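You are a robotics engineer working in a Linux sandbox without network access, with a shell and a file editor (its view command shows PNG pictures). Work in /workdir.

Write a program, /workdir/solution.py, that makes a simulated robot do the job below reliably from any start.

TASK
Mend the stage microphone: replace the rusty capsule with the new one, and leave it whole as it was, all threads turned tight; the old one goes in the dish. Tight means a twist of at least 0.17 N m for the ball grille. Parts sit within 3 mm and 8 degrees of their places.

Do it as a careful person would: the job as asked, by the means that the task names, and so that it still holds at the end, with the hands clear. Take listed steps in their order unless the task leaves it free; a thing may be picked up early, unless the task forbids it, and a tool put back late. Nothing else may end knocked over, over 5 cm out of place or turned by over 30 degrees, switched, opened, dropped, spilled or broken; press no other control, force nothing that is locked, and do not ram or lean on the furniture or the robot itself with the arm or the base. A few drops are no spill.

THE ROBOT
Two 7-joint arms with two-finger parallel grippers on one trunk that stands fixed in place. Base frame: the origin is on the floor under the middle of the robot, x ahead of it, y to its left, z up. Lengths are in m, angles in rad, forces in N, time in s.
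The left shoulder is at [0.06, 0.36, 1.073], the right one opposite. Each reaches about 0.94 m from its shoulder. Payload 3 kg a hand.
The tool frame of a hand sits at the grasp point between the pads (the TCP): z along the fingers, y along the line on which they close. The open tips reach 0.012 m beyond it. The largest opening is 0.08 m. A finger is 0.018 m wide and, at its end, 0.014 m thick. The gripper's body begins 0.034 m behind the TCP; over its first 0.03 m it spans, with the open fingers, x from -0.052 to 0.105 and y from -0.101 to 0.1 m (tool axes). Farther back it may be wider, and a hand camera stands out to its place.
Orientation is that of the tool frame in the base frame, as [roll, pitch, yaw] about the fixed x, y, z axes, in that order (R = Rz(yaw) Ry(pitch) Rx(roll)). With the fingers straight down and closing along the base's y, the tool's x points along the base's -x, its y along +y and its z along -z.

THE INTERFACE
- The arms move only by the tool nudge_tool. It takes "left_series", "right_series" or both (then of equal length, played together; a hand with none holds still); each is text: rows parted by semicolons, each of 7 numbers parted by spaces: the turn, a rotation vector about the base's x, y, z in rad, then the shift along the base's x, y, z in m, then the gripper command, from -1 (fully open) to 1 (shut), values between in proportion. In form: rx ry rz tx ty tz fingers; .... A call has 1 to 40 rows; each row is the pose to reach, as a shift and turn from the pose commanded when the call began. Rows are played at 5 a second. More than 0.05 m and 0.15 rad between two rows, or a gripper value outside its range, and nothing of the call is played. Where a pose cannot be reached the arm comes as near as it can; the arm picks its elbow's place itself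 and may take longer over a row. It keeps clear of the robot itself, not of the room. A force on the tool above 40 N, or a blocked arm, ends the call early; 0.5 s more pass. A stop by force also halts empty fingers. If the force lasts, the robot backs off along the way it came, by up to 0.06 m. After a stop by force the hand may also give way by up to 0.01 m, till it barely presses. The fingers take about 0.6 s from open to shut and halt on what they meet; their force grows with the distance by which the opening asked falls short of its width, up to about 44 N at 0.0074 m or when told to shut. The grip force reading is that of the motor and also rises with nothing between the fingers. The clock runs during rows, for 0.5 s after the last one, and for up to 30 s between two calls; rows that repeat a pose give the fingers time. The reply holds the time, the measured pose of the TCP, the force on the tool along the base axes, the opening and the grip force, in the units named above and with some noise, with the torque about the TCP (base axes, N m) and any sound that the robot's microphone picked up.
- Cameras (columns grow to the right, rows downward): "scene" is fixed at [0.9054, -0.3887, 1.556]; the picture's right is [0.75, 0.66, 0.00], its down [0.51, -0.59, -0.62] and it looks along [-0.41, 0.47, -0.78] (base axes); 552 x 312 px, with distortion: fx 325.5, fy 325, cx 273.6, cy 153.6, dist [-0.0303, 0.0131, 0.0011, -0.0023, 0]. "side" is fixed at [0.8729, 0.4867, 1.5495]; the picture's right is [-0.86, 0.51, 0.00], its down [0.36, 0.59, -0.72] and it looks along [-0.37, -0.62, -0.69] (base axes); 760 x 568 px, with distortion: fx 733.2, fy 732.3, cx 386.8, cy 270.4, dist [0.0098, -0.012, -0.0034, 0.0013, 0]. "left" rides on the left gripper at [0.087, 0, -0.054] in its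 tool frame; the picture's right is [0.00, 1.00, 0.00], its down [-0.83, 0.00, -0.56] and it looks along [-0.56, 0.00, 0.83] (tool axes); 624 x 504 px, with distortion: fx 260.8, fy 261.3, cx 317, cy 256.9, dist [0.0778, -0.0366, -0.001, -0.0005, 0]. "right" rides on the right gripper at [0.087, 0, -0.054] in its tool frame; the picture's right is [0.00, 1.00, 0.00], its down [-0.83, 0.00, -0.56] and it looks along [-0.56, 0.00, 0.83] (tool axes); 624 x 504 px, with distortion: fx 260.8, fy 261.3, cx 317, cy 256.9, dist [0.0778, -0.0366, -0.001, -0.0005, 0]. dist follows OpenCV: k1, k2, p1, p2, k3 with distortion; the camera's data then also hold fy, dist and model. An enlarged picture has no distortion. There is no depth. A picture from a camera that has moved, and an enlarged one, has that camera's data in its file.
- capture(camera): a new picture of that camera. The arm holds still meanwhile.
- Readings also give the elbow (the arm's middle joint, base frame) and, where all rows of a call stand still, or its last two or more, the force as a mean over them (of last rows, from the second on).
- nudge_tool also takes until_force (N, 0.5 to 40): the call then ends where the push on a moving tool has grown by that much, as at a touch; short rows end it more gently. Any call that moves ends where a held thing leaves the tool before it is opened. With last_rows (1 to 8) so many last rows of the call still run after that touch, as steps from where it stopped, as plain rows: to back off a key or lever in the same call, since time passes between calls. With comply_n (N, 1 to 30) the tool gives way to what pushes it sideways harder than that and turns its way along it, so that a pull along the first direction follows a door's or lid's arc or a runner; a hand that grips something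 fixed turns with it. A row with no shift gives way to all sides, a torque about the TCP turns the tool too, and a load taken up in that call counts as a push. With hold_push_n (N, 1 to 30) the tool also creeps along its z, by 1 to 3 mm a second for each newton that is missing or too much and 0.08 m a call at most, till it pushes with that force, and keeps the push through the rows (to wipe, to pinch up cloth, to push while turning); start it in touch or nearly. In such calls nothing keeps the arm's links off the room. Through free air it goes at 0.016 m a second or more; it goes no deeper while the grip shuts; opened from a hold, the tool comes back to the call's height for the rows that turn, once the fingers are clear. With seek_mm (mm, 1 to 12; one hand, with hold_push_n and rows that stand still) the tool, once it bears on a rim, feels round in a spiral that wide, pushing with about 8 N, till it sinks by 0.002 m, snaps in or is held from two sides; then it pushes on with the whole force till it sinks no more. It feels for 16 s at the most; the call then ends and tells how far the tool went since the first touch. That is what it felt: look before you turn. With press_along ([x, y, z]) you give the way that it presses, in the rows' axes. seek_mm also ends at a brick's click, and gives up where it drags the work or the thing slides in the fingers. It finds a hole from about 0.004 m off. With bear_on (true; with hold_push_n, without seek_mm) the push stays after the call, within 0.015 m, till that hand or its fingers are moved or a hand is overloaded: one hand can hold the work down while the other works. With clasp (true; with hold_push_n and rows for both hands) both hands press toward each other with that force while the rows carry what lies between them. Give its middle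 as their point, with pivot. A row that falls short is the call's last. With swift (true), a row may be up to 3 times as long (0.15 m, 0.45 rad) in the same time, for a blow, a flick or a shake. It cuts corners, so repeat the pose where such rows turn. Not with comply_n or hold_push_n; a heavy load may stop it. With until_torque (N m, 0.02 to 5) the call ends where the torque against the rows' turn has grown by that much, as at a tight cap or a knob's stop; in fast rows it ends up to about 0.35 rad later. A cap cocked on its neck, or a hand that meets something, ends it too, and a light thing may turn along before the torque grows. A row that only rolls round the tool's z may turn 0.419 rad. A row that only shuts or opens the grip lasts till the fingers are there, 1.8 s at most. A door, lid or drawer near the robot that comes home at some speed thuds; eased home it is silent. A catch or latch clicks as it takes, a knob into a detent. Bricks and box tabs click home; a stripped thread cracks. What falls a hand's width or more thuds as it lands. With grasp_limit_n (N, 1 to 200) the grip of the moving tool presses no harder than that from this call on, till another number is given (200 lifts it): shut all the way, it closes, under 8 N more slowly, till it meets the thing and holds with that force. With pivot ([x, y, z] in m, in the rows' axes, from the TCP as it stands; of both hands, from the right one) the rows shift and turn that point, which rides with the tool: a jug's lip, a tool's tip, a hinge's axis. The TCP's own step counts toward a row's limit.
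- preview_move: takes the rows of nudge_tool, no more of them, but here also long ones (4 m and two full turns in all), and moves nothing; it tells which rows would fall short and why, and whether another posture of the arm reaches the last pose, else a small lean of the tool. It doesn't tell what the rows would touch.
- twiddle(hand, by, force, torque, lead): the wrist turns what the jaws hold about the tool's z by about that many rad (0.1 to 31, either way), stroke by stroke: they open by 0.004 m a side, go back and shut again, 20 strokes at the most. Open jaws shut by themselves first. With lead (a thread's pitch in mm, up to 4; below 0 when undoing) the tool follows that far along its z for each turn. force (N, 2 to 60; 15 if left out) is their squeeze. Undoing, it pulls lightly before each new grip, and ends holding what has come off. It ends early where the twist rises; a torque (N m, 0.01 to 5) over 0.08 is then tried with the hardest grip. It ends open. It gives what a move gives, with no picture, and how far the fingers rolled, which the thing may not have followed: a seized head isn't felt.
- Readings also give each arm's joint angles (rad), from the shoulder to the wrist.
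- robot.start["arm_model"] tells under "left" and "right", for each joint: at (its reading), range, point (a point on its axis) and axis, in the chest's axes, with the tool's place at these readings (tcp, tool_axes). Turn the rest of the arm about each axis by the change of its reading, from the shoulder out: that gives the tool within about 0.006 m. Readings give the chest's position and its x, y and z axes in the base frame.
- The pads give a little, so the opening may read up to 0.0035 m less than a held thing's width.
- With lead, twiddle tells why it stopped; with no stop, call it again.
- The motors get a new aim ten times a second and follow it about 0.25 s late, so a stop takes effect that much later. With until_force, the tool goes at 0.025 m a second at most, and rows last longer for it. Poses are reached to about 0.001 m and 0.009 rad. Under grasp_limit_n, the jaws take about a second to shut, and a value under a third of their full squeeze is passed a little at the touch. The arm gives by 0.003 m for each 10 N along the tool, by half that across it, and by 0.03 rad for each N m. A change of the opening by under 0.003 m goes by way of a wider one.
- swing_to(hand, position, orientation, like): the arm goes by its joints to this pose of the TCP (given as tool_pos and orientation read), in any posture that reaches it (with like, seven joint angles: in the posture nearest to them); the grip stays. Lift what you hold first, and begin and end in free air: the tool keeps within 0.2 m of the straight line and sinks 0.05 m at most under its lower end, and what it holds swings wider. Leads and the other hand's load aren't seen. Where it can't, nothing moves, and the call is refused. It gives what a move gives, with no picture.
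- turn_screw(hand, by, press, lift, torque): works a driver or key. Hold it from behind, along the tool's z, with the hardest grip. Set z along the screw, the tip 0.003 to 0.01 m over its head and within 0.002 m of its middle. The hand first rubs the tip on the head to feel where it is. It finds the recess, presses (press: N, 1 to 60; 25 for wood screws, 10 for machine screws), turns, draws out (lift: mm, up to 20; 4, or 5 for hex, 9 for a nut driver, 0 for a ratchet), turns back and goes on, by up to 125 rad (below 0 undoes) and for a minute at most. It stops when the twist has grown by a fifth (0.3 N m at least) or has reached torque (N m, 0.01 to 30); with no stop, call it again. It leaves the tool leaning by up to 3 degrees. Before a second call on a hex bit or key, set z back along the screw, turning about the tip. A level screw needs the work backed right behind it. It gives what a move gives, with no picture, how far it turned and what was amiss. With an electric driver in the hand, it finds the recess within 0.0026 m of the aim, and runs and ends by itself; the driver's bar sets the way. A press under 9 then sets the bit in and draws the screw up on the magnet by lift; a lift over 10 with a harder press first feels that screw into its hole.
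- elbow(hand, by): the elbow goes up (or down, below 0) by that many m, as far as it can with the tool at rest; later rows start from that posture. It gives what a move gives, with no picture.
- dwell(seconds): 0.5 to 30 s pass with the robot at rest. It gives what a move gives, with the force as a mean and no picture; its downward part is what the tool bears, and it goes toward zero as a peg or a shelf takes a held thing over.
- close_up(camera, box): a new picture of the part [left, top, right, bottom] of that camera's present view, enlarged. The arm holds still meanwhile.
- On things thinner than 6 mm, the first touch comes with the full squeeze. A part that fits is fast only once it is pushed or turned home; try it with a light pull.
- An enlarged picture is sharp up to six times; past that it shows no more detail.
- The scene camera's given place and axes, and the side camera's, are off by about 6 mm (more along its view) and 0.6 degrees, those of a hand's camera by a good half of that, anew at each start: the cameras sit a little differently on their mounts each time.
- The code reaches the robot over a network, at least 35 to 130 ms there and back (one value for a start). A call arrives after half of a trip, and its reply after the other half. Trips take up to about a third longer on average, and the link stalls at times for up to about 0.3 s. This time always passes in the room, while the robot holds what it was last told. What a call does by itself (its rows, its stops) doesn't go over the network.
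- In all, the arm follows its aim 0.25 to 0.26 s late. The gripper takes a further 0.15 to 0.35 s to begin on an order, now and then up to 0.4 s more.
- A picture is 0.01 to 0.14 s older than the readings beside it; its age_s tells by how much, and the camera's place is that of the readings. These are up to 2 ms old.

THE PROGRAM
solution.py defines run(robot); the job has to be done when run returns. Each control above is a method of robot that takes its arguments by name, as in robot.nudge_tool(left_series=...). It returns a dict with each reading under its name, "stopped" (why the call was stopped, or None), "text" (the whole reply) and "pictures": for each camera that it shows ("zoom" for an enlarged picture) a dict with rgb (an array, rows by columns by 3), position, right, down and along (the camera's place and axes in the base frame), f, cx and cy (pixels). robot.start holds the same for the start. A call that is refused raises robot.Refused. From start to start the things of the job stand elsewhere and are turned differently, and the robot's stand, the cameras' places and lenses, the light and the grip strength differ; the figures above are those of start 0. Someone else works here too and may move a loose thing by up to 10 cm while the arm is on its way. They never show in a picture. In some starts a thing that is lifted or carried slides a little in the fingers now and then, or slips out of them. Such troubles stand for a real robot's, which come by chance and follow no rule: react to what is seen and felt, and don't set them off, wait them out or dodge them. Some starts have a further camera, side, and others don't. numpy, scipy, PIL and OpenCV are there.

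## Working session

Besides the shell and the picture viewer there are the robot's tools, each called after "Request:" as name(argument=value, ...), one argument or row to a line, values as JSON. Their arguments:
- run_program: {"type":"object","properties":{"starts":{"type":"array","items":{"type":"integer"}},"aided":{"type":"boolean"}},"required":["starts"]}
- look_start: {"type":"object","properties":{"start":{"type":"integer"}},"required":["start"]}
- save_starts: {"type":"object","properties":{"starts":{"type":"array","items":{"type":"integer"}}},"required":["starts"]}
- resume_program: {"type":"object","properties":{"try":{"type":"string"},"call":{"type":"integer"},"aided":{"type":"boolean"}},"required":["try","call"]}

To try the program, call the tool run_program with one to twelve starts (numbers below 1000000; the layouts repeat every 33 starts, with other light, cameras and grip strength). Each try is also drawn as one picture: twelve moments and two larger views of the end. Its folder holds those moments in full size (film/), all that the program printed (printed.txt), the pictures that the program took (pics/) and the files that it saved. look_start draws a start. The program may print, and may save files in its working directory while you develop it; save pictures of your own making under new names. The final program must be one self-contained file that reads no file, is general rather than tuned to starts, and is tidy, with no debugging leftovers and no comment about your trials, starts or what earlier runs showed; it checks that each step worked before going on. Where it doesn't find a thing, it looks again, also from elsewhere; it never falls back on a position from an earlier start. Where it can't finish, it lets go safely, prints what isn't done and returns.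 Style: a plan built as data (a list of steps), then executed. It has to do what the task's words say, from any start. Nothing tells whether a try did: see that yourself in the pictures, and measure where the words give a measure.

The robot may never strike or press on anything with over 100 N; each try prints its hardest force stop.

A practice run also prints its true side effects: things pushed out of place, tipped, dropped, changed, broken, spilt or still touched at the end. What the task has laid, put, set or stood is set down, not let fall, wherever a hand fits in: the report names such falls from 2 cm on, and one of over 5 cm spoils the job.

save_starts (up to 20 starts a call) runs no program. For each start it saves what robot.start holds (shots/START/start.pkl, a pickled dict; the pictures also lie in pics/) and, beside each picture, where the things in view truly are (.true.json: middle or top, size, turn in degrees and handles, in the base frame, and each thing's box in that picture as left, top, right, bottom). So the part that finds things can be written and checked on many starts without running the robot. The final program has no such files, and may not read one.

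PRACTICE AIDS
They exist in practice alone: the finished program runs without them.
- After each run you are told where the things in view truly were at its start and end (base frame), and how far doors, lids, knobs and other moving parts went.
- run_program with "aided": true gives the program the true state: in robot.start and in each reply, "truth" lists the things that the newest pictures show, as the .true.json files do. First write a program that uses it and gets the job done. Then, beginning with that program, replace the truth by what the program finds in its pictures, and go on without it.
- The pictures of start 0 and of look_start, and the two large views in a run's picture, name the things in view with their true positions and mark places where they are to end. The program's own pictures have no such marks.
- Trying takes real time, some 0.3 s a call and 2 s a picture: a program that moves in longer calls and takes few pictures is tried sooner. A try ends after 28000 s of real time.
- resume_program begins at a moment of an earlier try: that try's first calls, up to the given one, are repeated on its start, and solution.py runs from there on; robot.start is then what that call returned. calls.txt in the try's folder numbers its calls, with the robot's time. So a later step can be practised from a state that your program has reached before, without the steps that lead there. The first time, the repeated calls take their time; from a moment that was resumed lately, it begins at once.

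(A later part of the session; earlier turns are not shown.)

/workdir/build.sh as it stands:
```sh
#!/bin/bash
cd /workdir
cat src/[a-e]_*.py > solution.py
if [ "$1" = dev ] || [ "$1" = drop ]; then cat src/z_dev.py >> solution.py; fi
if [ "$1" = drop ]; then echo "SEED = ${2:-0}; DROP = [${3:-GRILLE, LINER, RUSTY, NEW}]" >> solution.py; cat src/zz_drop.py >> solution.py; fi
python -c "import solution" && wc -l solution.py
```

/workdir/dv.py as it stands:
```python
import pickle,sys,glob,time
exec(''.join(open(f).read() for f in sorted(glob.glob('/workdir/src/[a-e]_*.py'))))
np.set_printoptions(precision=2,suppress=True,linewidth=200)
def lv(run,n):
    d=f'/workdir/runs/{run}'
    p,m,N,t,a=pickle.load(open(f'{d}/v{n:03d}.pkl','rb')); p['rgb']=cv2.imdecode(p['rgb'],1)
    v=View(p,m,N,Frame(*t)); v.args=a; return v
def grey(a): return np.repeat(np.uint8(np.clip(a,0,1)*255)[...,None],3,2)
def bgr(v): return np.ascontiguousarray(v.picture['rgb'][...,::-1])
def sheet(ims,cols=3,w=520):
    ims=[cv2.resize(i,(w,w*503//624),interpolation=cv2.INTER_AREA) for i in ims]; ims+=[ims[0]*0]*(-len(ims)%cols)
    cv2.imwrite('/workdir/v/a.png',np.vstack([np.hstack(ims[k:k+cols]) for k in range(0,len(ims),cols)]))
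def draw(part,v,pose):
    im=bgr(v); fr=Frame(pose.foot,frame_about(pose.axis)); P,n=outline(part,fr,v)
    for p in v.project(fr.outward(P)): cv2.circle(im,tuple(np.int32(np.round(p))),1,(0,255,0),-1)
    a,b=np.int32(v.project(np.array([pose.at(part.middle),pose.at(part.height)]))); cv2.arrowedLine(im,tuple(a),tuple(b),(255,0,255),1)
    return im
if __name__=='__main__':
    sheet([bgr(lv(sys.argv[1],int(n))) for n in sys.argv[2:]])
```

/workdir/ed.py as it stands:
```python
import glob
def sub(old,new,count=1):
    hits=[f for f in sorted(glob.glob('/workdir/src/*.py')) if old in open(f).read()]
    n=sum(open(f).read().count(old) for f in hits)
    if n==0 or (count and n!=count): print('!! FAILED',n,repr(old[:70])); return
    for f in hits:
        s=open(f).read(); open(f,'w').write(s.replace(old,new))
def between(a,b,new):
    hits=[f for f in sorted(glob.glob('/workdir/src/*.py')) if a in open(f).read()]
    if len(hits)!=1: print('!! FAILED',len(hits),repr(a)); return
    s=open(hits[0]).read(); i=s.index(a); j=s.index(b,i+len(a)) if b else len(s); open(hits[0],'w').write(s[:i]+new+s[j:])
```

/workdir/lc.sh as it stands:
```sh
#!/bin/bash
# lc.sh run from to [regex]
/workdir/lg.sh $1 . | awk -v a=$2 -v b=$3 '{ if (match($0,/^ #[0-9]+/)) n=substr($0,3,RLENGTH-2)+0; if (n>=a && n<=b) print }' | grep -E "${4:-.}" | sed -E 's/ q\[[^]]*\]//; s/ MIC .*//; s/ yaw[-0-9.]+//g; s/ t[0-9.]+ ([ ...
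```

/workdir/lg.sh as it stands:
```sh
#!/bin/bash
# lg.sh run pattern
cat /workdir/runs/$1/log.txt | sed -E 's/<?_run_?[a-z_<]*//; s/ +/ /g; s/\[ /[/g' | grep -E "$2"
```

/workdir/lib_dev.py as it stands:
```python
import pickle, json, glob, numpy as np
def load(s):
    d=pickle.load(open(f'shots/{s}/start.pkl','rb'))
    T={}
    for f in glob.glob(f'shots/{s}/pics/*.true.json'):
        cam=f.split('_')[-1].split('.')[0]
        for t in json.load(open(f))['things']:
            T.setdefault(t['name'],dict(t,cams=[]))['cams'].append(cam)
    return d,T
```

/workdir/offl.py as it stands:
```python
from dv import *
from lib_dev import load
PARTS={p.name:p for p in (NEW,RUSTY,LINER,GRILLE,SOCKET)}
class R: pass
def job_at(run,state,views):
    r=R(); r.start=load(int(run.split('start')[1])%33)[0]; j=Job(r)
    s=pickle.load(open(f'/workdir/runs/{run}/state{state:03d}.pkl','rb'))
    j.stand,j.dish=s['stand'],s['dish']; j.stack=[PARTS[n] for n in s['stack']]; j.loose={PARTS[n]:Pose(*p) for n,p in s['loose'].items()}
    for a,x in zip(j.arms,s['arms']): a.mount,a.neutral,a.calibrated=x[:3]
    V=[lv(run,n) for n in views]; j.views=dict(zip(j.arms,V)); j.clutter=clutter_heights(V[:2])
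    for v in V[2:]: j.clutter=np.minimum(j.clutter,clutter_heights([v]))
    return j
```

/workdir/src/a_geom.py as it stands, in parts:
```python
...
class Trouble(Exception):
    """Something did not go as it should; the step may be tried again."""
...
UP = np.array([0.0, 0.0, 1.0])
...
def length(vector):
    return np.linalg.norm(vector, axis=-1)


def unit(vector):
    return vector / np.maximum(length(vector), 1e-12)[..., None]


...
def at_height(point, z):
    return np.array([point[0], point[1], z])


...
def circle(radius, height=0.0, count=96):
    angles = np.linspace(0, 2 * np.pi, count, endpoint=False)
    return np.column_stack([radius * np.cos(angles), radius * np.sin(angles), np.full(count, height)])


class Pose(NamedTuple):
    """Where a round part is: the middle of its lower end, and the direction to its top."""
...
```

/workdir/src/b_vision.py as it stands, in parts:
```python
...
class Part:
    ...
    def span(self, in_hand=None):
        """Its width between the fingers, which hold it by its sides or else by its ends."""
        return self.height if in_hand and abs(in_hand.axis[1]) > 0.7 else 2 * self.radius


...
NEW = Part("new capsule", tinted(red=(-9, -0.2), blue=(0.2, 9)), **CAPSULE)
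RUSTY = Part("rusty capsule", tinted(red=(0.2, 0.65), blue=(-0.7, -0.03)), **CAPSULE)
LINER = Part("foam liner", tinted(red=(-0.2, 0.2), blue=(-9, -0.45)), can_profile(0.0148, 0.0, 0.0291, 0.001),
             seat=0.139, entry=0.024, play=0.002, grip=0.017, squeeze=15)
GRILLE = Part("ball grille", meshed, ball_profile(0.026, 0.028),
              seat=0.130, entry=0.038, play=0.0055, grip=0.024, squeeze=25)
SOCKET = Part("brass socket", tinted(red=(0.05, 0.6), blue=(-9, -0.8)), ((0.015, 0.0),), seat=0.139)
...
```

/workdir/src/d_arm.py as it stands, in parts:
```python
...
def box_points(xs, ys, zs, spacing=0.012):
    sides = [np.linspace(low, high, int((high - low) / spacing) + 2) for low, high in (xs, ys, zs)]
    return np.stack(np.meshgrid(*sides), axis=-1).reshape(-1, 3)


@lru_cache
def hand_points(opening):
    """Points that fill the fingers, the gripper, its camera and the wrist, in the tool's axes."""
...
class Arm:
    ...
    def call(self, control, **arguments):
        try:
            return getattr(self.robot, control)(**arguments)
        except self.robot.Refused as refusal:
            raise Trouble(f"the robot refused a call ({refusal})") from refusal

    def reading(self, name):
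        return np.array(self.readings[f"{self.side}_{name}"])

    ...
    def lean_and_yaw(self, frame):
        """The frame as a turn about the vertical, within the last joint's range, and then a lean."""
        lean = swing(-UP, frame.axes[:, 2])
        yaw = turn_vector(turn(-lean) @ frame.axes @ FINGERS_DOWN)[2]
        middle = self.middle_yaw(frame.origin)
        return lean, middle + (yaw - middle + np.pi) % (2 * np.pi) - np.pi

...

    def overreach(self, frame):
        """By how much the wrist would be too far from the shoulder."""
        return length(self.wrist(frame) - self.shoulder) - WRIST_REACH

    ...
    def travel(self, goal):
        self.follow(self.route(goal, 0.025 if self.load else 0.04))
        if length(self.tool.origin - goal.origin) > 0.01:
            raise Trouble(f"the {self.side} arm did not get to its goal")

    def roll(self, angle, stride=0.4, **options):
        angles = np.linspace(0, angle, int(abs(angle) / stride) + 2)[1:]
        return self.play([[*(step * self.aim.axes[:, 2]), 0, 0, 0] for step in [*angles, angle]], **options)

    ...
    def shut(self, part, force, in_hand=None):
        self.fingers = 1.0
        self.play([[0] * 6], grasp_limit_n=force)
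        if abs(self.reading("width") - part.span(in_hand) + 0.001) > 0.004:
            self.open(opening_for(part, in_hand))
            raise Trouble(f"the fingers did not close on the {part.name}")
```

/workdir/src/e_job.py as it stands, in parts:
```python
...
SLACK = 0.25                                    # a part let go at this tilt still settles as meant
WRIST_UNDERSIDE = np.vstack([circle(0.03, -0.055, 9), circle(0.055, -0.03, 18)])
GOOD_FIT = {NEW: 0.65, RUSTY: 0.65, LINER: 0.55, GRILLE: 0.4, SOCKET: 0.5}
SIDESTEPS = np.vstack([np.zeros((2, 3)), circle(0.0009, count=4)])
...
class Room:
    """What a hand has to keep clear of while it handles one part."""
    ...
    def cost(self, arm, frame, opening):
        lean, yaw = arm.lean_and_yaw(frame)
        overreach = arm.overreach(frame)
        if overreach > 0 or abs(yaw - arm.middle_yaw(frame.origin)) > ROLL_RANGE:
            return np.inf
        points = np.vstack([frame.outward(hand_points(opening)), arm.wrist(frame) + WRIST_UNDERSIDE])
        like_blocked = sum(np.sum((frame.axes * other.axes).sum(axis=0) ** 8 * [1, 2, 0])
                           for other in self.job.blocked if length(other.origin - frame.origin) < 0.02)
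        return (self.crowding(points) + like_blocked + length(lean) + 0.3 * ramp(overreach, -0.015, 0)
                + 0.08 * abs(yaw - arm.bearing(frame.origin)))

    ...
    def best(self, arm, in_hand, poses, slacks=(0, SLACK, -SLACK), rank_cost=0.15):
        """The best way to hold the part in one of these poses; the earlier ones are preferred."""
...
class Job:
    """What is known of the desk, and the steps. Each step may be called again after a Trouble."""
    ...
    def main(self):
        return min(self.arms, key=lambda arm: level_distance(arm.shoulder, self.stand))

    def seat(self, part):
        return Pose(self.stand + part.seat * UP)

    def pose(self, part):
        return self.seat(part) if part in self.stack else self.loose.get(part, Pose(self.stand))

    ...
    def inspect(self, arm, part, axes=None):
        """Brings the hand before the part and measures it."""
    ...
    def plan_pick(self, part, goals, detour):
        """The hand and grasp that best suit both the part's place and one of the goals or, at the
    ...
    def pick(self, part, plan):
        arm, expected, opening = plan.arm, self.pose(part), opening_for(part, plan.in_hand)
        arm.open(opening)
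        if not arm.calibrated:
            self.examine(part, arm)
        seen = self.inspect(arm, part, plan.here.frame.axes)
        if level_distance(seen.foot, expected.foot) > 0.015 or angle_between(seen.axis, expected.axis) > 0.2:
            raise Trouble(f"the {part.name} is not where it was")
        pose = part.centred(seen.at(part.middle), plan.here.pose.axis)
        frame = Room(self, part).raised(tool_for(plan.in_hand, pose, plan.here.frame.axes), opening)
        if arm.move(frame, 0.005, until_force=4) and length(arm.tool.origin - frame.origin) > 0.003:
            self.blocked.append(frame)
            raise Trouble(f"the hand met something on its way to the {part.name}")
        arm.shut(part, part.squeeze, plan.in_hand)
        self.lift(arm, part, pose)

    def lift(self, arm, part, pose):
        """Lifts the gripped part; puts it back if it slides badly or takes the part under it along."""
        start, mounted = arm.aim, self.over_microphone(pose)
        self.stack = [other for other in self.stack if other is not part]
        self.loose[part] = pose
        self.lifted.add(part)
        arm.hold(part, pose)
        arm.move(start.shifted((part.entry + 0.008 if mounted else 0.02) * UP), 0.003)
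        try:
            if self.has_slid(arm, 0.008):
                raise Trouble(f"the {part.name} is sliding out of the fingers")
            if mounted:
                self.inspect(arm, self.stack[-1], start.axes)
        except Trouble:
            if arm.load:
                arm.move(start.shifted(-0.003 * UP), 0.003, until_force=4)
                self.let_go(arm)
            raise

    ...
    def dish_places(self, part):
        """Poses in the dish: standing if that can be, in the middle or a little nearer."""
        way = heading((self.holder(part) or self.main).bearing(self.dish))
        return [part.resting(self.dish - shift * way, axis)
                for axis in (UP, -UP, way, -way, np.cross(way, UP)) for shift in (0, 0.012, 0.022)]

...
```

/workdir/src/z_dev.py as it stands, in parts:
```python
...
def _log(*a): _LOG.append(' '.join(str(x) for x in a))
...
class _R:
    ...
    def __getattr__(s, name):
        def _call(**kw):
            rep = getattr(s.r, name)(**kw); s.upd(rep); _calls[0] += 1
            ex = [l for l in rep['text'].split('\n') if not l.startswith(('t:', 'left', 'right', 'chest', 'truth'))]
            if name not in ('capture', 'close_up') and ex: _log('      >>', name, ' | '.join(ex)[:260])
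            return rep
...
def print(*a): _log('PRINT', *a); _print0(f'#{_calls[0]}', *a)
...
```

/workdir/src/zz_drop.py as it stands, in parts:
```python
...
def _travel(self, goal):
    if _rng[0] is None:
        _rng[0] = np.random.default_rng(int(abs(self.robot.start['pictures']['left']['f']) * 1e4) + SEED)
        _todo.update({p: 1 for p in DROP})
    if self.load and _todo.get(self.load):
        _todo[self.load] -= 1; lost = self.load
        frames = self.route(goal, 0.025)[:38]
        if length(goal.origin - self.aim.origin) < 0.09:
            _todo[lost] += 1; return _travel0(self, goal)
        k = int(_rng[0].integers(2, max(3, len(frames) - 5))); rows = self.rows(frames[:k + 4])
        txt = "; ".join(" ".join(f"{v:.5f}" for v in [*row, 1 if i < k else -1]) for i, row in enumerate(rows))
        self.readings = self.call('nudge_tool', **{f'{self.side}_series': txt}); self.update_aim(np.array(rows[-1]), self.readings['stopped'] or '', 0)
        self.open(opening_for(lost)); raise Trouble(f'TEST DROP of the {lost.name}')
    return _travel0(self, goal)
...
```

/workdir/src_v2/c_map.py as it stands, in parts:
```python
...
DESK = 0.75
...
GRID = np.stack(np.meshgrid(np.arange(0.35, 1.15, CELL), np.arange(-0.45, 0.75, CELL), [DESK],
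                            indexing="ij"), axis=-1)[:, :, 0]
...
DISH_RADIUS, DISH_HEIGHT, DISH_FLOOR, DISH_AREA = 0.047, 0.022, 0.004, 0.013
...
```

```bash
cd /workdir && for s in 15 16 20 21 23 24; do echo == $s; ./lg.sh 027_start$s 'EXAM|PLAN' | grep -v 'ball grille' | grep -v 'in_hand .-0. 0. -1.. lean0' | sed -E 's/ cpu.*//; s/ z0.[0-9]+//; s/ yaw[-0-9.]+$//; s/capsule//; s/foam//' | awk '!(s==20 && NR>5)' s=$s | head -16; done; ./lc.sh 027_start20 128 137 'MEAS|>>|shut|move<|travel'
```

```text
== 15
 EXAMINE  liner views 35 40 [612.06 252.93 764.41] [0. 0. 1.] tilt0 TRUE [613. 252. 764.] tilt0
 PLAN rusty  left in_hand [-0.17 0. -0.98] lean10 camz-0.17 yaw-15 direct True cost0.2 0.4
 EXAMINE rusty  views 58 63 [610.51 10.7 766.75] [-0. 0. -1.] tilt180 TRUE [611. 10. 766.] tilt180
 PLAN rusty  left in_hand [0.17 0. 0.98] lean10 camz-0.18 yaw-184 direct True cost0.7 1.3
 EXAMINE new  views 81 86 [619.61 5.95 762.07] [-0.97 -0.23 -0.01] tilt91 TRUE [621. 5. 762.] tilt90
 PLAN new  left in_hand [0.94 0. -0.34] lean21 camz-0.36 yaw14 direct True cost1.8 4.0
== 16
 EXAMINE  liner views 35 40 [709.97 455.31 764.6 ] [0. 0. 1.] tilt0 TRUE [711. 456. 764.] tilt0
 PLAN rusty  left in_hand [-0.34 0. -0.94] lean20 camz-0.34 yaw-15 direct True cost0.4 1.3
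 EXAMINE rusty  views 58 63 [716.18 36.18 761.97] [-0.07 1. -0.02] tilt91 TRUE [717. 37. 762.] tilt90
 PLAN rusty  right in_hand [-1. 0. -0.] lean1 camz0.02 yaw94 direct True cost0.3 2.7
 EXAMINE rusty  views 64 75 [716.42 37.26 763.85] [-0.09 1. -0.01] tilt91 TRUE [717. 37. 762.] tilt90
 PLAN new  left in_hand [-0.17 0. -0.98] lean10 camz-0.17 yaw-15 direct True cost0.2 0.4
 PLAN new  left in_hand [-0.17 0. -0.98] lean10 camz-0.17 yaw-30 direct True cost0.2 0.4
 EXAMINE new  views 97 102 [779.2 60.89 766.71] [0. 0. 1.] tilt0 TRUE [780. 61. 766.] tilt0
 EXAMINE rusty  views 135 140 [786.33 -94.58 765.79] [0.94 0.34 -0.01] tilt90 TRUE [787. -94. 766.] tilt90
== 20
 EXAMINE  liner views 35 40 [705.13 504.47 764.33] [0. 0. 1.] tilt0 TRUE [705. 504. 764.] tilt0
 EXAMINE rusty  views 68 73 [961.11 487.59 774.01] [-0.09 -0.14 0.99] tilt10 TRUE [-114. -608. 12.] z-0.001 tilt90
 EXAMINE rusty  views 85 88 [969.66 504.92 760.06] [0.87 0.45 0.2 ] tilt78 TRUE [-114. -608. 12.] z-0.001 tilt90
 EXAMINE rusty  views 100 105 [899.11 504.19 773.18] [0.03 0.01 1. ] tilt2 TRUE [-114. -608. 12.] z-0.001 tilt90
 EXAMINE rusty  views 106 109 [962.49 492.33 770.65] [-0.1 -0.14 0.98] tilt10 TRUE [-114. -608. 12.] z-0.001 tilt90
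== 21
 EXAMINE  liner views 34 39 [753.7 428.57 764.18] [0. 0. 1.] tilt0 TRUE [754. 429. 764.] tilt0
 PLAN rusty  left in_hand [-0.5 0. -0.87] lean30 camz-0.50 yaw-15 direct True cost0.6 1.6
 EXAMINE rusty  views 57 62 [764.61 87.44 766.18] [0. 0. 1.] tilt0 TRUE [765. 88. 766.] tilt0
 PLAN rusty  left in_hand [-0.5 0. -0.87] lean30 camz-0.50 yaw45 direct True cost0.6 1.6
 EXAMINE new  views 80 85 [734.21 -32.45 761.61] [-0.1 -1. -0.01] tilt91 TRUE [735. -32. 762.] tilt90
 PLAN new  left in_hand [-0. -1. -0.] lean1 camz0.00 yaw-6 direct False cost0.4 4.4
 PLAN new  left in_hand [0.94 0. -0.34] lean20 camz-0.34 yaw35 direct True cost1.3 3.5
== 23
 EXAMINE  liner views 36 41 [693.13 556.27 764.57] [0. 0. 1.] tilt0 TRUE [694. 557. 764.] tilt0
 EXAMINE rusty  views 59 64 [866.62 161.45 761.89] [-0.69 -0.72 -0.02] tilt91 TRUE [867. 162. 762.] tilt90
 PLAN rusty  left in_hand [-0. -1. -0.] lean15 camz-0.26 yaw-29 direct True cost2.3 3.7
 EXAMINE rusty  views 77 82 [868.68 159.65 761.81] [-0.69 -0.73 -0.02] tilt91 TRUE [869. 160. 762.] tilt90
 PLAN rusty  left in_hand [-0. -1. -0.] lean15 camz-0.26 yaw-29 direct True cost2.3 3.7
 EXAMINE rusty  views 95 100 [867.73 159.64 761.87] [-0.68 -0.73 -0.01] tilt90 TRUE [869. 160. 762.] tilt90
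 PLAN rusty  left in_hand [-0. -1. -0.] lean15 camz-0.26 yaw-29 direct True cost2.2 3.5
 EXAMINE rusty  views 113 118 [867.66 159.66 761.88] [-0.68 -0.73 -0.01] tilt90 TRUE [869. 160. 762.] tilt90
 PLAN rusty  left in_hand [-0. -1. -0.] lean15 camz-0.26 yaw-29 direct True cost2.2 3.5
 EXAMINE rusty  views 131 136 [867.8 160.44 761.78] [-0.67 -0.74 -0. ] tilt90 TRUE [869. 161. 762.] tilt90
 PLAN rusty  left in_hand [-0. -1. -0.] lean15 camz-0.26 yaw-28 direct True cost2.2 3.5
 EXAMINE rusty  views 149 154 [867.74 160.99 761.6 ] [-0.67 -0.74 -0.01] tilt91 TRUE [869. 161. 762.] tilt90
 PLAN rusty  left in_hand [-0. -1. -0.] lean15 camz-0.26 yaw-28 direct True cost2.3 3.6
== 24
 EXAMINE  liner views 32 37 [711.95 488.47 764.4 ] [0. 0. 1.] tilt0 TRUE [711. 489. 764.] tilt0
 EXAMINE rusty  views 55 60 [822.67 280.77 762.62] [0.62 0.79 -0.01] tilt91 TRUE [822. 281. 762.] tilt90
 PLAN rusty  left in_hand [0. 1. 0.] lean1 camz-0.00 yaw-38 direct True cost1.3 2.6
 PLAN new  left in_hand [-0.17 0. -0.98] lean10 camz-0.17 yaw-15 direct True cost0.3 0.5
 EXAMINE new  views 78 83 [881.34 320.32 762.64] [0.59 0.81 -0.02] tilt91 TRUE [881. 320. 762.] tilt90
 PLAN new  left in_hand [0. 1. 0.] lean15 camz-0.26 yaw-36 direct False cost1.9 5.9
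 EXAMINE new  views 96 101 [881.35 320.3 762.86] [0.59 0.81 -0.03] tilt92 TRUE [881. 320. 762.] tilt90
 PLAN new  left in_hand [0.94 0. 0.34] lean18 camz0.31 yaw-141 direct False cost3.2 7.5
 EXAMINE new  views 114 119 [881.45 320.34 762.42] [0.59 0.81 -0.01] tilt91 TRUE [881. 320. 762.] tilt90
 PLAN new  left in_hand [0.94 0. 0.34] lean19 camz0.33 yaw-140 direct False cost3.4 7.7
 PLAN new  left in_hand [0.94 0. -0.34] lean20 camz-0.34 yaw56 direct True cost4.0 7.2
 EXAMINE rusty  views 162 167 [748.19 29.18 765.89] [0.91 -0.42 0. ] tilt90 TRUE [748. 29. 766.] tilt90
 #129 l travel<_travel<inspect<pick<fetch<discard n17 p[661.3 262.4 964.6] err[-1.3 0.97 -1.2 ] F[-0.1 0.1 -0.4] Mz0.0 w0.0338
 MEASURE inspect<pick<fetch<discard rusty capsule [662.81 261.21 896.02] z879.7 tilt0.7 TRUE [662. 261. 897.] z0.88 tilt0
 #131 l move<pick<fetch<discard n15 p[662.5 261.4 904.8] err[-0.26 0.16 0.08] F[-0.2 0.4 0.5] Mz0.02 w0.0338 {'until_force': 4}
 #132 l shut<pick<fetch<discard n1 p[662.6 261. 904.8] err[-0.1 -0.28 0.06] F[-2.4 -1.4 0.5] Mz0.0 w0.0233 {'grasp_limit_n': 20}
 #133 l move<lift<pick<fetch<discard n8 p[663.2 261.4 921.7] err[0.5 0.12 -0.04] F[0.1 -0.2 0.6] Mz0.0 w0.0233 [663. 261. 913.] z0.897 tilt0
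 MEASURE measure_load<has_slid<lift<pick<fetch<discar rusty capsule [663.49 261.87 913.28] z897.0 tilt0.1 TRUE [663. 261. 913.] z0.897 tilt0
 >> nudge_tool heard: thud, thud, thud | stopped in row 7 (left hand): the held thing left the tool; the commanded pose is now the measured one
 >> nudge_tool heard: thud
 #136 l open<play<travel<_travel<inspect<lift<pick<f n1 p[661.6 259.6 978.6] err[-0.1 0. 0.2] F[-0.2 -0.2 -0.3] Mz0.0 w0.0341
 #136 l travel<_travel<inspect<lift<pick<fetch<disca n7 p[661.6 259.6 978.6] err[-1.06 -1.5 4.6 ] F[-0.2 -0.2 -0.3] Mz0.0 w0.0341
 #137 l travel<_travel<park<survey n12 p[461.9 329.3 1202.6] err[1.9 -0.7 -0.4] F[0. -1.4 0. ] Mz0.01 w0.0341
```

```bash
cd /workdir && ./lc.sh 027_start23 160 197 'MEASURE insp|>>|shut|move<pick'; ./lc.sh 027_start24 200 296 'MEASURE insp|>>|shut|move<pick|travel<insp|PRINT'; ./lg.sh 027_start24 '#234' | cut -c1-300; cat > t_c.py <<'E'
from dv import *
ims=[bgr(lv('027_start23',n)) for n in (61,62)]+[bgr(lv('027_start24',n)) for n in (80,81)]
sheet(ims,4,420)
E
python t_c.py
```

```text
 MEASURE inspect<pick<fetch<discard rusty capsule [866.45 161.34 761.8 ] z762.0 tilt90.7 TRUE [867. 162. 762.] z0.745 tilt90
 #165 l move<pick<fetch<discard n15 p[865.9 162.3 766.4] err[0.36 0.28 -0.25] F[-0.3 0.7 0.7] Mz-0.02 w0.0442 {'until_force': 4}
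 #166 l shut<pick<fetch<discard n1 p[866. 162.4 766.4] err[0.37 0.31 -0.19] F[-0.2 -1.4 -0.3] Mz0.03 w0.0358 {'grasp_limit_n': 20}
 #167 l open<shut<pick<fetch<discard n1 p[866. 162.3 766.4] err[0.37 0.21 -0.19] F[-0.7 -0.2 0.7] Mz-0.03 w0.0441
 MEASURE inspect<pick<fetch<discard rusty capsule [868.4 159.22 762.2 ] z762.4 tilt90.7 TRUE [869. 160. 762.] z0.746 tilt90
 #194 l move<pick<fetch<discard n15 p[866.9 160.4 766.3] err[-0.59 0.51 -0.31] F[-0.2 0.4 -0.3] Mz-0.04 w0.0441 {'until_force': 4}
 #195 l shut<pick<fetch<discard n1 p[866.9 160.4 766.4] err[-0.45 0.38 -0.13] F[1.1 -0.7 0.2] Mz0.0 w0.0358 {'grasp_limit_n': 20}
 #196 l open<shut<pick<fetch<discard n1 p[866.9 160.4 766.4] err[-0.45 0.38 -0.13] F[-0.4 0.4 0.5] Mz-0.02 w0.0437
 #205 l travel<_travel<inspect<pick<fetch<set_aside< n20 p[871.5 334.5 995.1] err[0.21 -0.56 0.1 ] F[0.3 0.4 -0.6] Mz-0.01 w0.0441
 #206 l travel<_travel<inspect<pick<fetch<set_aside< n7 p[871.1 335.5 824.7] err[-0.19 0.44 -0.61] F[0.2 -0.2 -0.3] Mz0.0 w0.0441
 MEASURE inspect<pick<fetch<set_aside<mount new capsule [881.89 320.41 761.7 ] z761.8 tilt90.5 TRUE [881. 320. 762.] z0.745 tilt90
 >> nudge_tool stopped in row 13 (left hand): the force on the tool changed by as much as was asked; the commanded pose now lies on the row's line, as far along as the tool got
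 #208 l move<pick<fetch<set_aside<mount n15 p[881.2 322.1 776. ] err[-0.68 1.68 9.22] F[-0.8 -0.7 0.1] Mz-0.01 w0.0441 {'until_force': 4}
PRINT While trying to plug the new capsule in: the hand met something on its way to the new capsule.
 #232 l travel<_travel<inspect<pick<fetch<set_aside< n14 p[868.2 310.4 824.9] err[-0.01 -0.53 0.47] F[-0.2 -0.6 -0.2] Mz0.0 w0.0343
 MEASURE inspect<pick<fetch<set_aside<mount new capsule [881.56 320.67 761.69] z762.0 tilt91.1 TRUE [881. 320. 762.] z0.745 tilt90
 >> nudge_tool the left forearm leant on something, up to 36 N | stops so far: 1 | stopped in row 14 (left hand): the arm was blocked (forearm on something outside); the commanded pose is no
 #234 l move<pick<fetch<set_aside<mount n15 p[886. 325. 779.8] err[2.9 1.6 13.53] F[0.7 0.7 0.6] Mz0.02 w0.0343 {'until_force': 4}
PRINT While trying to plug the new capsule in: the left arm was stopped in row 14 (left hand): the arm was blocked (forearm on something outside); the commanded pose is now the measured one.
 >> nudge_tool the left forearm leant on something, up to 5 N | stops so far: 1
 >> nudge_tool stops so far: 1
 >> nudge_tool stops so far: 1
 >> nudge_tool stops so far: 1
 >> nudge_tool stops so far: 1
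 >> nudge_tool stops so far: 1
 >> nudge_tool stops so far: 1
 #258 l travel<_travel<inspect<pick<fetch<set_aside< n14 p[867.3 310.2 823.3] err[-0.33 -0.17 -0.45] F[-0.4 0.1 0.3] Mz0.02 w0.0343
 MEASURE inspect<pick<fetch<set_aside<mount new capsule [881.42 320.75 761.59] z761.9 tilt91.1 TRUE [881. 320. 762.] z0.745 tilt90
 >> nudge_tool the left forearm leant on something, up to 12 N | stops so far: 1
 #260 l move<pick<fetch<set_aside<mount n15 p[883.9 321.9 769.3] err[0.94 -1.58 2.95] F[0.3 0.1 0.6] Mz0.03 w0.0343 {'until_force': 4}
 >> nudge_tool the left forearm leant on something, up to 16 N | stops so far: 1
 #261 l shut<pick<fetch<set_aside<mount n1 p[884.1 322.4 769.2] err[0.91 -0.68 2.11] F[0.1 -0.3 5. ] Mz0.05 w0.0229 {'grasp_limit_n': 20}
 >> nudge_tool stops so far: 1
 >> nudge_tool stops so far: 1
 >> nudge_tool stops so far: 1
 >> nudge_tool stops so far: 1
 >> nudge_tool stops so far: 1
 >> nudge_tool stops so far: 1 | stopped in row 8 (left hand): the force on the tool changed by as much as was asked; the commanded pose now lies on the row's line, as far along as the tool 
 >> nudge_tool stops so far: 1
 >> nudge_tool stops so far: 1
 >> nudge_tool stops so far: 1
 >> nudge_tool stops so far: 1
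 #273 l travel<_travel<inspect<pick<fetch<set_aside< n19 p[697.1 464. 821.5] err[-0.83 -0.09 -0.71] F[0. 0.1 -0.3] Mz0.02 w0.0339
 MEASURE inspect<pick<fetch<set_aside<mount new capsule [711.78 487.05 761.39] z761.3 tilt89.6 TRUE [711. 487. 762.] z0.748 tilt90
 >> nudge_tool stops so far: 1
 #275 l move<pick<fetch<set_aside<mount n14 p[709.2 481.7 766.4] err[-0.27 0.08 -0.01] F[-1.3 0. 0.5] Mz-0.01 w0.0339 {'until_force': 4}
 >> nudge_tool stops so far: 1
 #276 l shut<pick<fetch<set_aside<mount n1 p[709.2 481.7 766.3] err[-0.2 0.06 -0.11] F[0. 0.3 0.3] Mz0.02 w0.0231 {'grasp_limit_n': 20}
 >> nudge_tool stops so far: 1
 >> nudge_tool stops so far: 1
 >> nudge_tool stops so far: 1
 >> nudge_tool stops so far: 1
 >> nudge_tool stops so far: 1
 >> nudge_tool stops so far: 1 | stopped in row 7 (left hand): the force on the tool changed by as much as was asked; the commanded pose now lies on the row's line, as far along as the tool 
 >> nudge_tool stops so far: 1
 >> nudge_tool stops so far: 1
 >> nudge_tool stops so far: 1
 >> nudge_tool stops so far: 1
 #288 l travel<_travel<inspect<pick<fetch<mount n20 p[671.9 122.5 838.1] err[1.13 0. 0.29] F[-0.9 0.8 0.5] Mz-0.02 w0.0343
 >> nudge_tool stops so far: 1
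 #289 l travel<_travel<inspect<pick<fetch<mount n2 p[670.9 122.5 837.9] err[0.13 0. 0.09] F[0.8 -0.4 -0.6] Mz0.02 w0.0343
 MEASURE inspect<pick<fetch<mount new capsule [670.55 116.62 766.48] z750.2 tilt0.7 TRUE [670. 117. 766.] z0.75 tilt0
 >> nudge_tool stops so far: 1
 #291 l move<pick<fetch<mount n15 p[670.4 116.7 775.3] err[-0.13 0.02 0.12] F[1. 0. -0.3] Mz-0.01 w0.0343 {'until_force': 4}
 >> nudge_tool stops so far: 1
 #292 l shut<pick<fetch<mount n1 p[670.4 116.7 775.3] err[-0.09 0.02 0.09] F[-0.1 0.1 0. ] Mz-0.01 w0.0001 {'grasp_limit_n': 20}
 >> nudge_tool stops so far: 1
 #293 l open<shut<pick<fetch<mount n1 p[670.4 116.7 775.3] err[-0.09 0.02 0.09] F[-0.7 -0.4 0.5] Mz-0.03 w0.034
PRINT While trying to plug the new capsule in: the fingers did not close on the new capsule.
 >> nudge_tool stops so far: 1
 #234 t406.4 l move<pick<fetch<set_aside<mount n15 p[886. 325. 779.8] err[2.9 1.6 13.53] F[0.7 0.7 0.6] Mz0.02 w0.0343 q[-0.26 1.38 0.74 0.84 -1.15 0.99 -1.95] {'until_force': 4} MIC [715. 234. 820.] z0.75 tilt0 yaw-120.0
```

View /workdir/v/a.png

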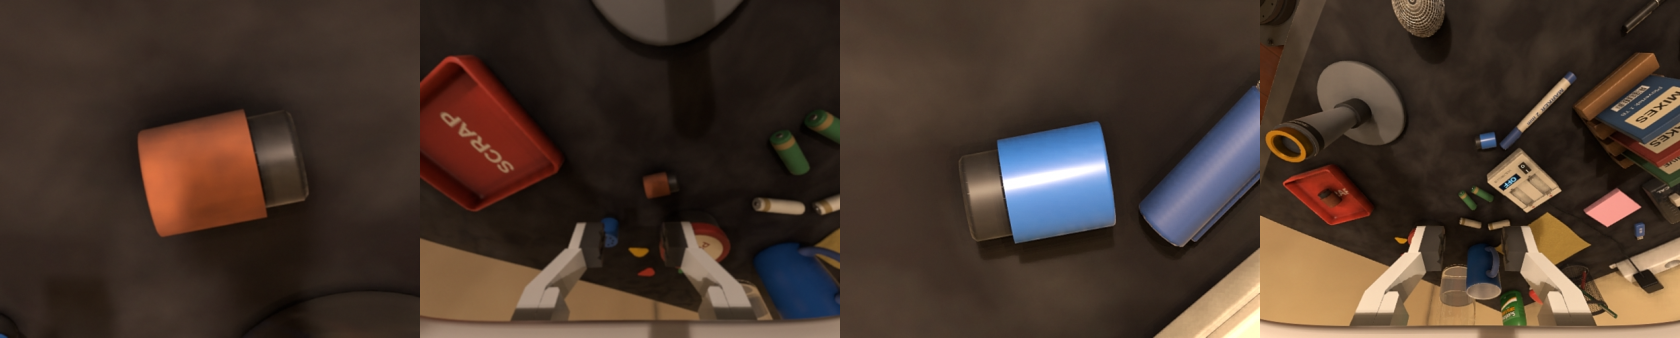

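```bash
cd /workdir && grep -l "leant on" runs/*/log.txt; ls runs/027_start24/film runs/027_start21/film; python - <<'E'
import cv2,glob,numpy as np
f=sorted(glob.glob('/workdir/runs/027_start24/film/*.png'))
ims=[cv2.imread(x) for x in (f[2],f[6],f[7],f[9])]; print(ims[0].shape)
ims=[np.uint8(255*(i/255.)**.7) for i in ims]
cv2.imwrite('/workdir/v/a.png',np.vstack([np.hstack(ims[:2]),np.hstack(ims[2:])]))
E
```

```text
runs/027_start24/log.txt
runs/027_start21/film:
00_0s.png
01_25s.png
02_52s.png
03_84s.png
04_110s.png
05_145s.png
06_190s.png
07_242s.png
08_308s.png
09_407s.png
10_510s.png
11_610s.png

runs/027_start24/film:
00_0s.png
01_27s.png
02_67s.png
03_92s.png
04_117s.png
05_170s.png
06_217s.png
07_305s.png
08_379s.png
09_474s.png
10_660s.png
11_722s.png
(400, 640, 3)
```

View /workdir/v/a.png

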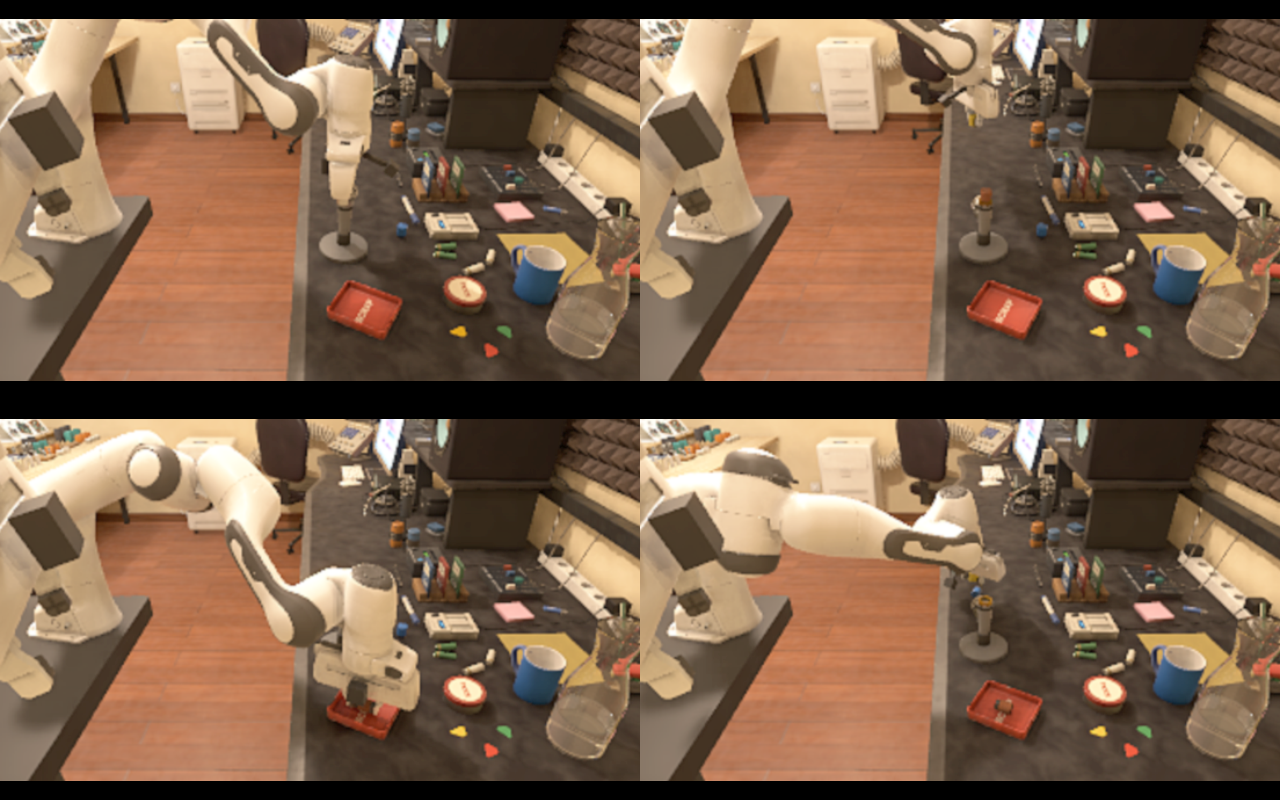

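```bash
cd /workdir && cat > e_.py <<'E'
from ed import *
sub('''WRIST_UNDERSIDE = np.vstack([circle(0.03, -0.055, 9), circle(0.055, -0.03, 18)])
''','')
sub('arm.wrist(frame) + WRIST_UNDERSIDE','arm.forearm(frame)')
sub('''    def overreach(self, frame):''','''    def forearm(self, frame):
        """Points on the underside of the forearm, which bulges to the right at the wrist."""
        wrist = self.wrist(frame)
        back = unit(self.shoulder + 0.1 * UP - wrist)
        return wrist + FOREARM @ np.array([back, unit(np.cross(back, frame.axes[:, 2])), UP])

    def overreach(self, frame):''')
sub('''@lru_cache
def hand_points''','''FOREARM = box_points((-0.04, 0.2), (-0.05, 0.125), (-0.065, -0.06), 0.025)


@lru_cache
def hand_points''')
sub('''            raise Trouble(f"the {self.side} arm did not get to its goal")
''','''            raise Trouble(f"the {self.side} arm did not get to its goal")
        sideways = unit(np.cross(UP, self.wrist(goal) - self.shoulder))
        if abs((self.reading("elbow") - self.shoulder) @ sideways) > 0.07:
            self.readings = self.call("elbow", hand=self.side, by=0.3)
''')
sub('''        if abs(self.reading("width") - part.span(in_hand) + 0.001) > 0.004:''','''        if abs(self.reading("width") - part.span(in_hand)) > 0.0055:''')
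sub('''        self.lift(arm, part, pose)
''','''        self.lift(arm, part, seen if arm.reading("width") > part.span(plan.in_hand) + 0.0015 else pose)
''')
sub('''            if mounted:
                self.inspect(''','''            if mounted and self.stack[-1] is not SOCKET:
                self.inspect(''')
sub("""not l.startswith(('t:', 'left', 'right', 'chest', 'truth'))""","""not l.startswith(('t:', 'left', 'right', 'chest', 'truth', 'stops so'))""")
sub("""            if name not in ('capture'""","""            if name == 'elbow': _log('  ELBOW', _calls[0], rep[kw['hand'] + '_elbow'], rep[kw['hand'] + '_tool_pos'], rep[kw['hand'] + '_joint angles'])
            if name not in ('capture'""")
E
python e_.py; for s in 15 16 21; do ./lg.sh 022_start$s 'shut' | sed -E 's/.*q(\[[^]]*\]).*/\1/' | awk '{printf "%s/%s  ", $3,$5}'; echo; done; ./lg.sh 027_start24 'shut' | sed -E 's/.*q(\[[^]]*\]).*/\1/' | awk '{printf "%s/%s  ", $3,$5}'; cat > t_plan.py <<'E'
from offl import *
# normal plans on all saved layouts, with true places
for s in range(33):
    d,T=load(s); r=R(); r.start=d; j=Job(r)
    if not all(k in T for k in ('ball grille','new capsule','scrap')): print(s,'?'); continue
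    j.stand=at_height(T['ball grille']['centre'],DESK); j.dish=at_height(T['scrap'].get('centre') or T['scrap']['top'],DESK+DISH_FLOOR); j.clutter=np.zeros(GRID.shape[:2])
    j.loose[NEW]=Pose(at_height(T['new capsule']['centre'],DESK)); j.main.calibrated=True
    j.stack=[SOCKET,RUSTY]; j.loose[GRILLE]=Pose(j.stand+[-.02,.15,0]); j.loose[LINER]=Pose(j.stand+[-.02,.25,0])
    j.stopovers=lambda a,p:[]
    out=[]
    for p,goals in ((RUSTY,j.dish_places(RUSTY)),(NEW,[j.seat(NEW)])):
        try:
            k=j.plan_pick(p,goals,3); o=Room(j,p).best(k.arm,k.in_hand,goals)
            out.append('%s lean%2.0f/%2.0f tilt%2.0f c%.1f'%(k.arm.side[0],np.degrees(length(k.arm.lean_and_yaw(k.here.frame)[0])),np.degrees(length(k.arm.lean_and_yaw(o.frame)[0])),np.degrees(o.pose.tilt),k.cost))
        except Trouble as t: out.append('NONE')
        j.stack=[SOCKET]; j.loose[RUSTY]=Pose(j.dish)
    print(s,*out,sep=' | ',end='\n' if s%2 else '      ')
E
python t_plan.py
```

```text
0.47/-0.35  0.49/-0.36  0.52/-0.38  0.56/-0.42  0.09/-0.07  0.08/-0.06  -0.01/-0.01  0.16/-0.19  0.01/-0.01  0.04/-0.04  -0.2/0.15  -0.15/0.11  -0.14/0.1  -0.14/0.1  0.44/-0.32  
0.43/-0.31  0.45/-0.33  0.47/-0.35  0.52/-0.38  -0.05/0.03  -0.22/0.16  -0.02/0.06  0.01/-0.03  0.09/-0.11  -0.01/0.01  -0.19/0.14  -0.16/0.11  -0.17/0.11  -0.17/0.12  0.4/-0.29  
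0.52/-0.45  0.53/-0.45  0.55/-0.46  0.56/-0.47  0.12/-0.1  0.1/-0.09  0.03/-0.01  0.07/-0.08  0.04/-0.05  -0.02/0.02  -0.22/0.18  -0.2/0.15  -0.21/0.16  -0.21/0.17  0.37/-0.3  
0.39/-0.27  0.41/-0.28  0.45/-0.31  0.47/-0.33  0.02/-0.02  0.1/-0.07  0.17/-0.2  0.21/-0.15  0.35/-0.37  0.26/-0.28  2.22/0.84  1.98/1.44  2.19/1.09  2.19/1.09  2.12/1.17  2.07/1.23  2.1/1.2  1.74/1.24  1.77/1.22  1.77/1.21  1.77/1.21  2.08/0.86  0 | l lean10/10 tilt 0 c0.4 | l lean 0/ 0 tilt 0 c0.1      1 | l lean40/40 tilt 0 c2.6 | l lean10/10 tilt 0 c0.4
2 | l lean 0/ 0 tilt 0 c0.0 | l lean20/20 tilt 0 c0.7      3 | l lean20/20 tilt 0 c0.7 | l lean 0/ 0 tilt 0 c0.0
4 | l lean20/20 tilt 0 c0.8 | l lean 0/ 0 tilt 0 c0.0      5 | l lean30/30 tilt 0 c1.8 | l lean 0/ 0 tilt 0 c0.0
6 | l lean 0/ 0 tilt 0 c0.1 | l lean30/30 tilt 0 c1.9      7 | l lean30/30 tilt 0 c1.6 | l lean20/20 tilt 0 c0.8
8 | l lean 0/ 0 tilt 0 c0.0 | l lean10/10 tilt 0 c0.4      9 | l lean30/30 tilt 0 c1.8 | l lean10/10 tilt 0 c0.5
10 | l lean10/10 tilt 0 c0.5 | l lean 0/ 0 tilt 0 c0.0      11 | l lean10/10 tilt 0 c0.4 | l lean 0/ 0 tilt 0 c0.0
12 | l lean10/10 tilt 0 c0.6 | l lean 0/ 0 tilt 0 c0.2      13 | l lean20/20 tilt 0 c1.2 | l lean20/20 tilt 0 c0.7
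14 | l lean20/20 tilt 0 c1.2 | l lean30/30 tilt 0 c1.9      15 | l lean10/10 tilt 0 c0.4 | l lean 0/ 0 tilt 0 c0.0
16 | l lean20/20 tilt 0 c1.2 | l lean10/10 tilt 0 c0.4      17 | l lean10/10 tilt 0 c0.4 | l lean 0/ 0 tilt 0 c0.1
18 | l lean10/10 tilt 0 c0.4 | l lean 0/ 0 tilt 0 c0.0      19 | l lean 0/ 0 tilt 0 c0.0 | l lean 0/ 0 tilt 0 c0.0
20 | l lean 0/ 0 tilt 0 c0.0 | l lean 0/ 0 tilt 0 c0.0      21 | l lean30/30 tilt 0 c1.6 | l lean 0/ 0 tilt 0 c0.3
22 | l lean10/10 tilt 0 c0.4 | l lean 0/ 0 tilt 0 c0.1      23 | l lean 0/ 0 tilt 0 c0.0 | l lean20/20 tilt 0 c0.9
24 | l lean 0/ 0 tilt 0 c0.0 | l lean10/10 tilt 0 c0.4      25 | l lean30/30 tilt 0 c1.8 | l lean20/20 tilt 0 c1.2
26 | l lean10/10 tilt 0 c0.6 | l lean 0/ 0 tilt 0 c0.0      27 | l lean10/10 tilt 0 c0.6 | l lean10/10 tilt 0 c0.7
28 | l lean 0/ 0 tilt 0 c0.0 | l lean 0/ 0 tilt 0 c0.2      29 | l lean 0/ 0 tilt 0 c0.0 | l lean 0/ 0 tilt 0 c0.1
30 | l lean20/20 tilt 0 c1.1 | l lean 0/ 0 tilt 0 c0.3      31 | l lean 0/ 0 tilt 0 c0.3 | l lean 0/ 0 tilt 0 c0.2
32 | l lean 0/ 0 tilt 0 c0.0 | l lean 0/ 0 tilt 0 c0.0      
```

```bash
cd /workdir && cat > e_.py <<'E'
from ed import *
sub("    if self.load and _todo.get(self.load):","    if self.load and _todo.get(self.load) and not (self.load is GRILLE and _calls[0] < 110 and len(DROP) > 1):")
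E
python e_.py; ./build.sh drop 2
```

```text
1457 solution.py
```

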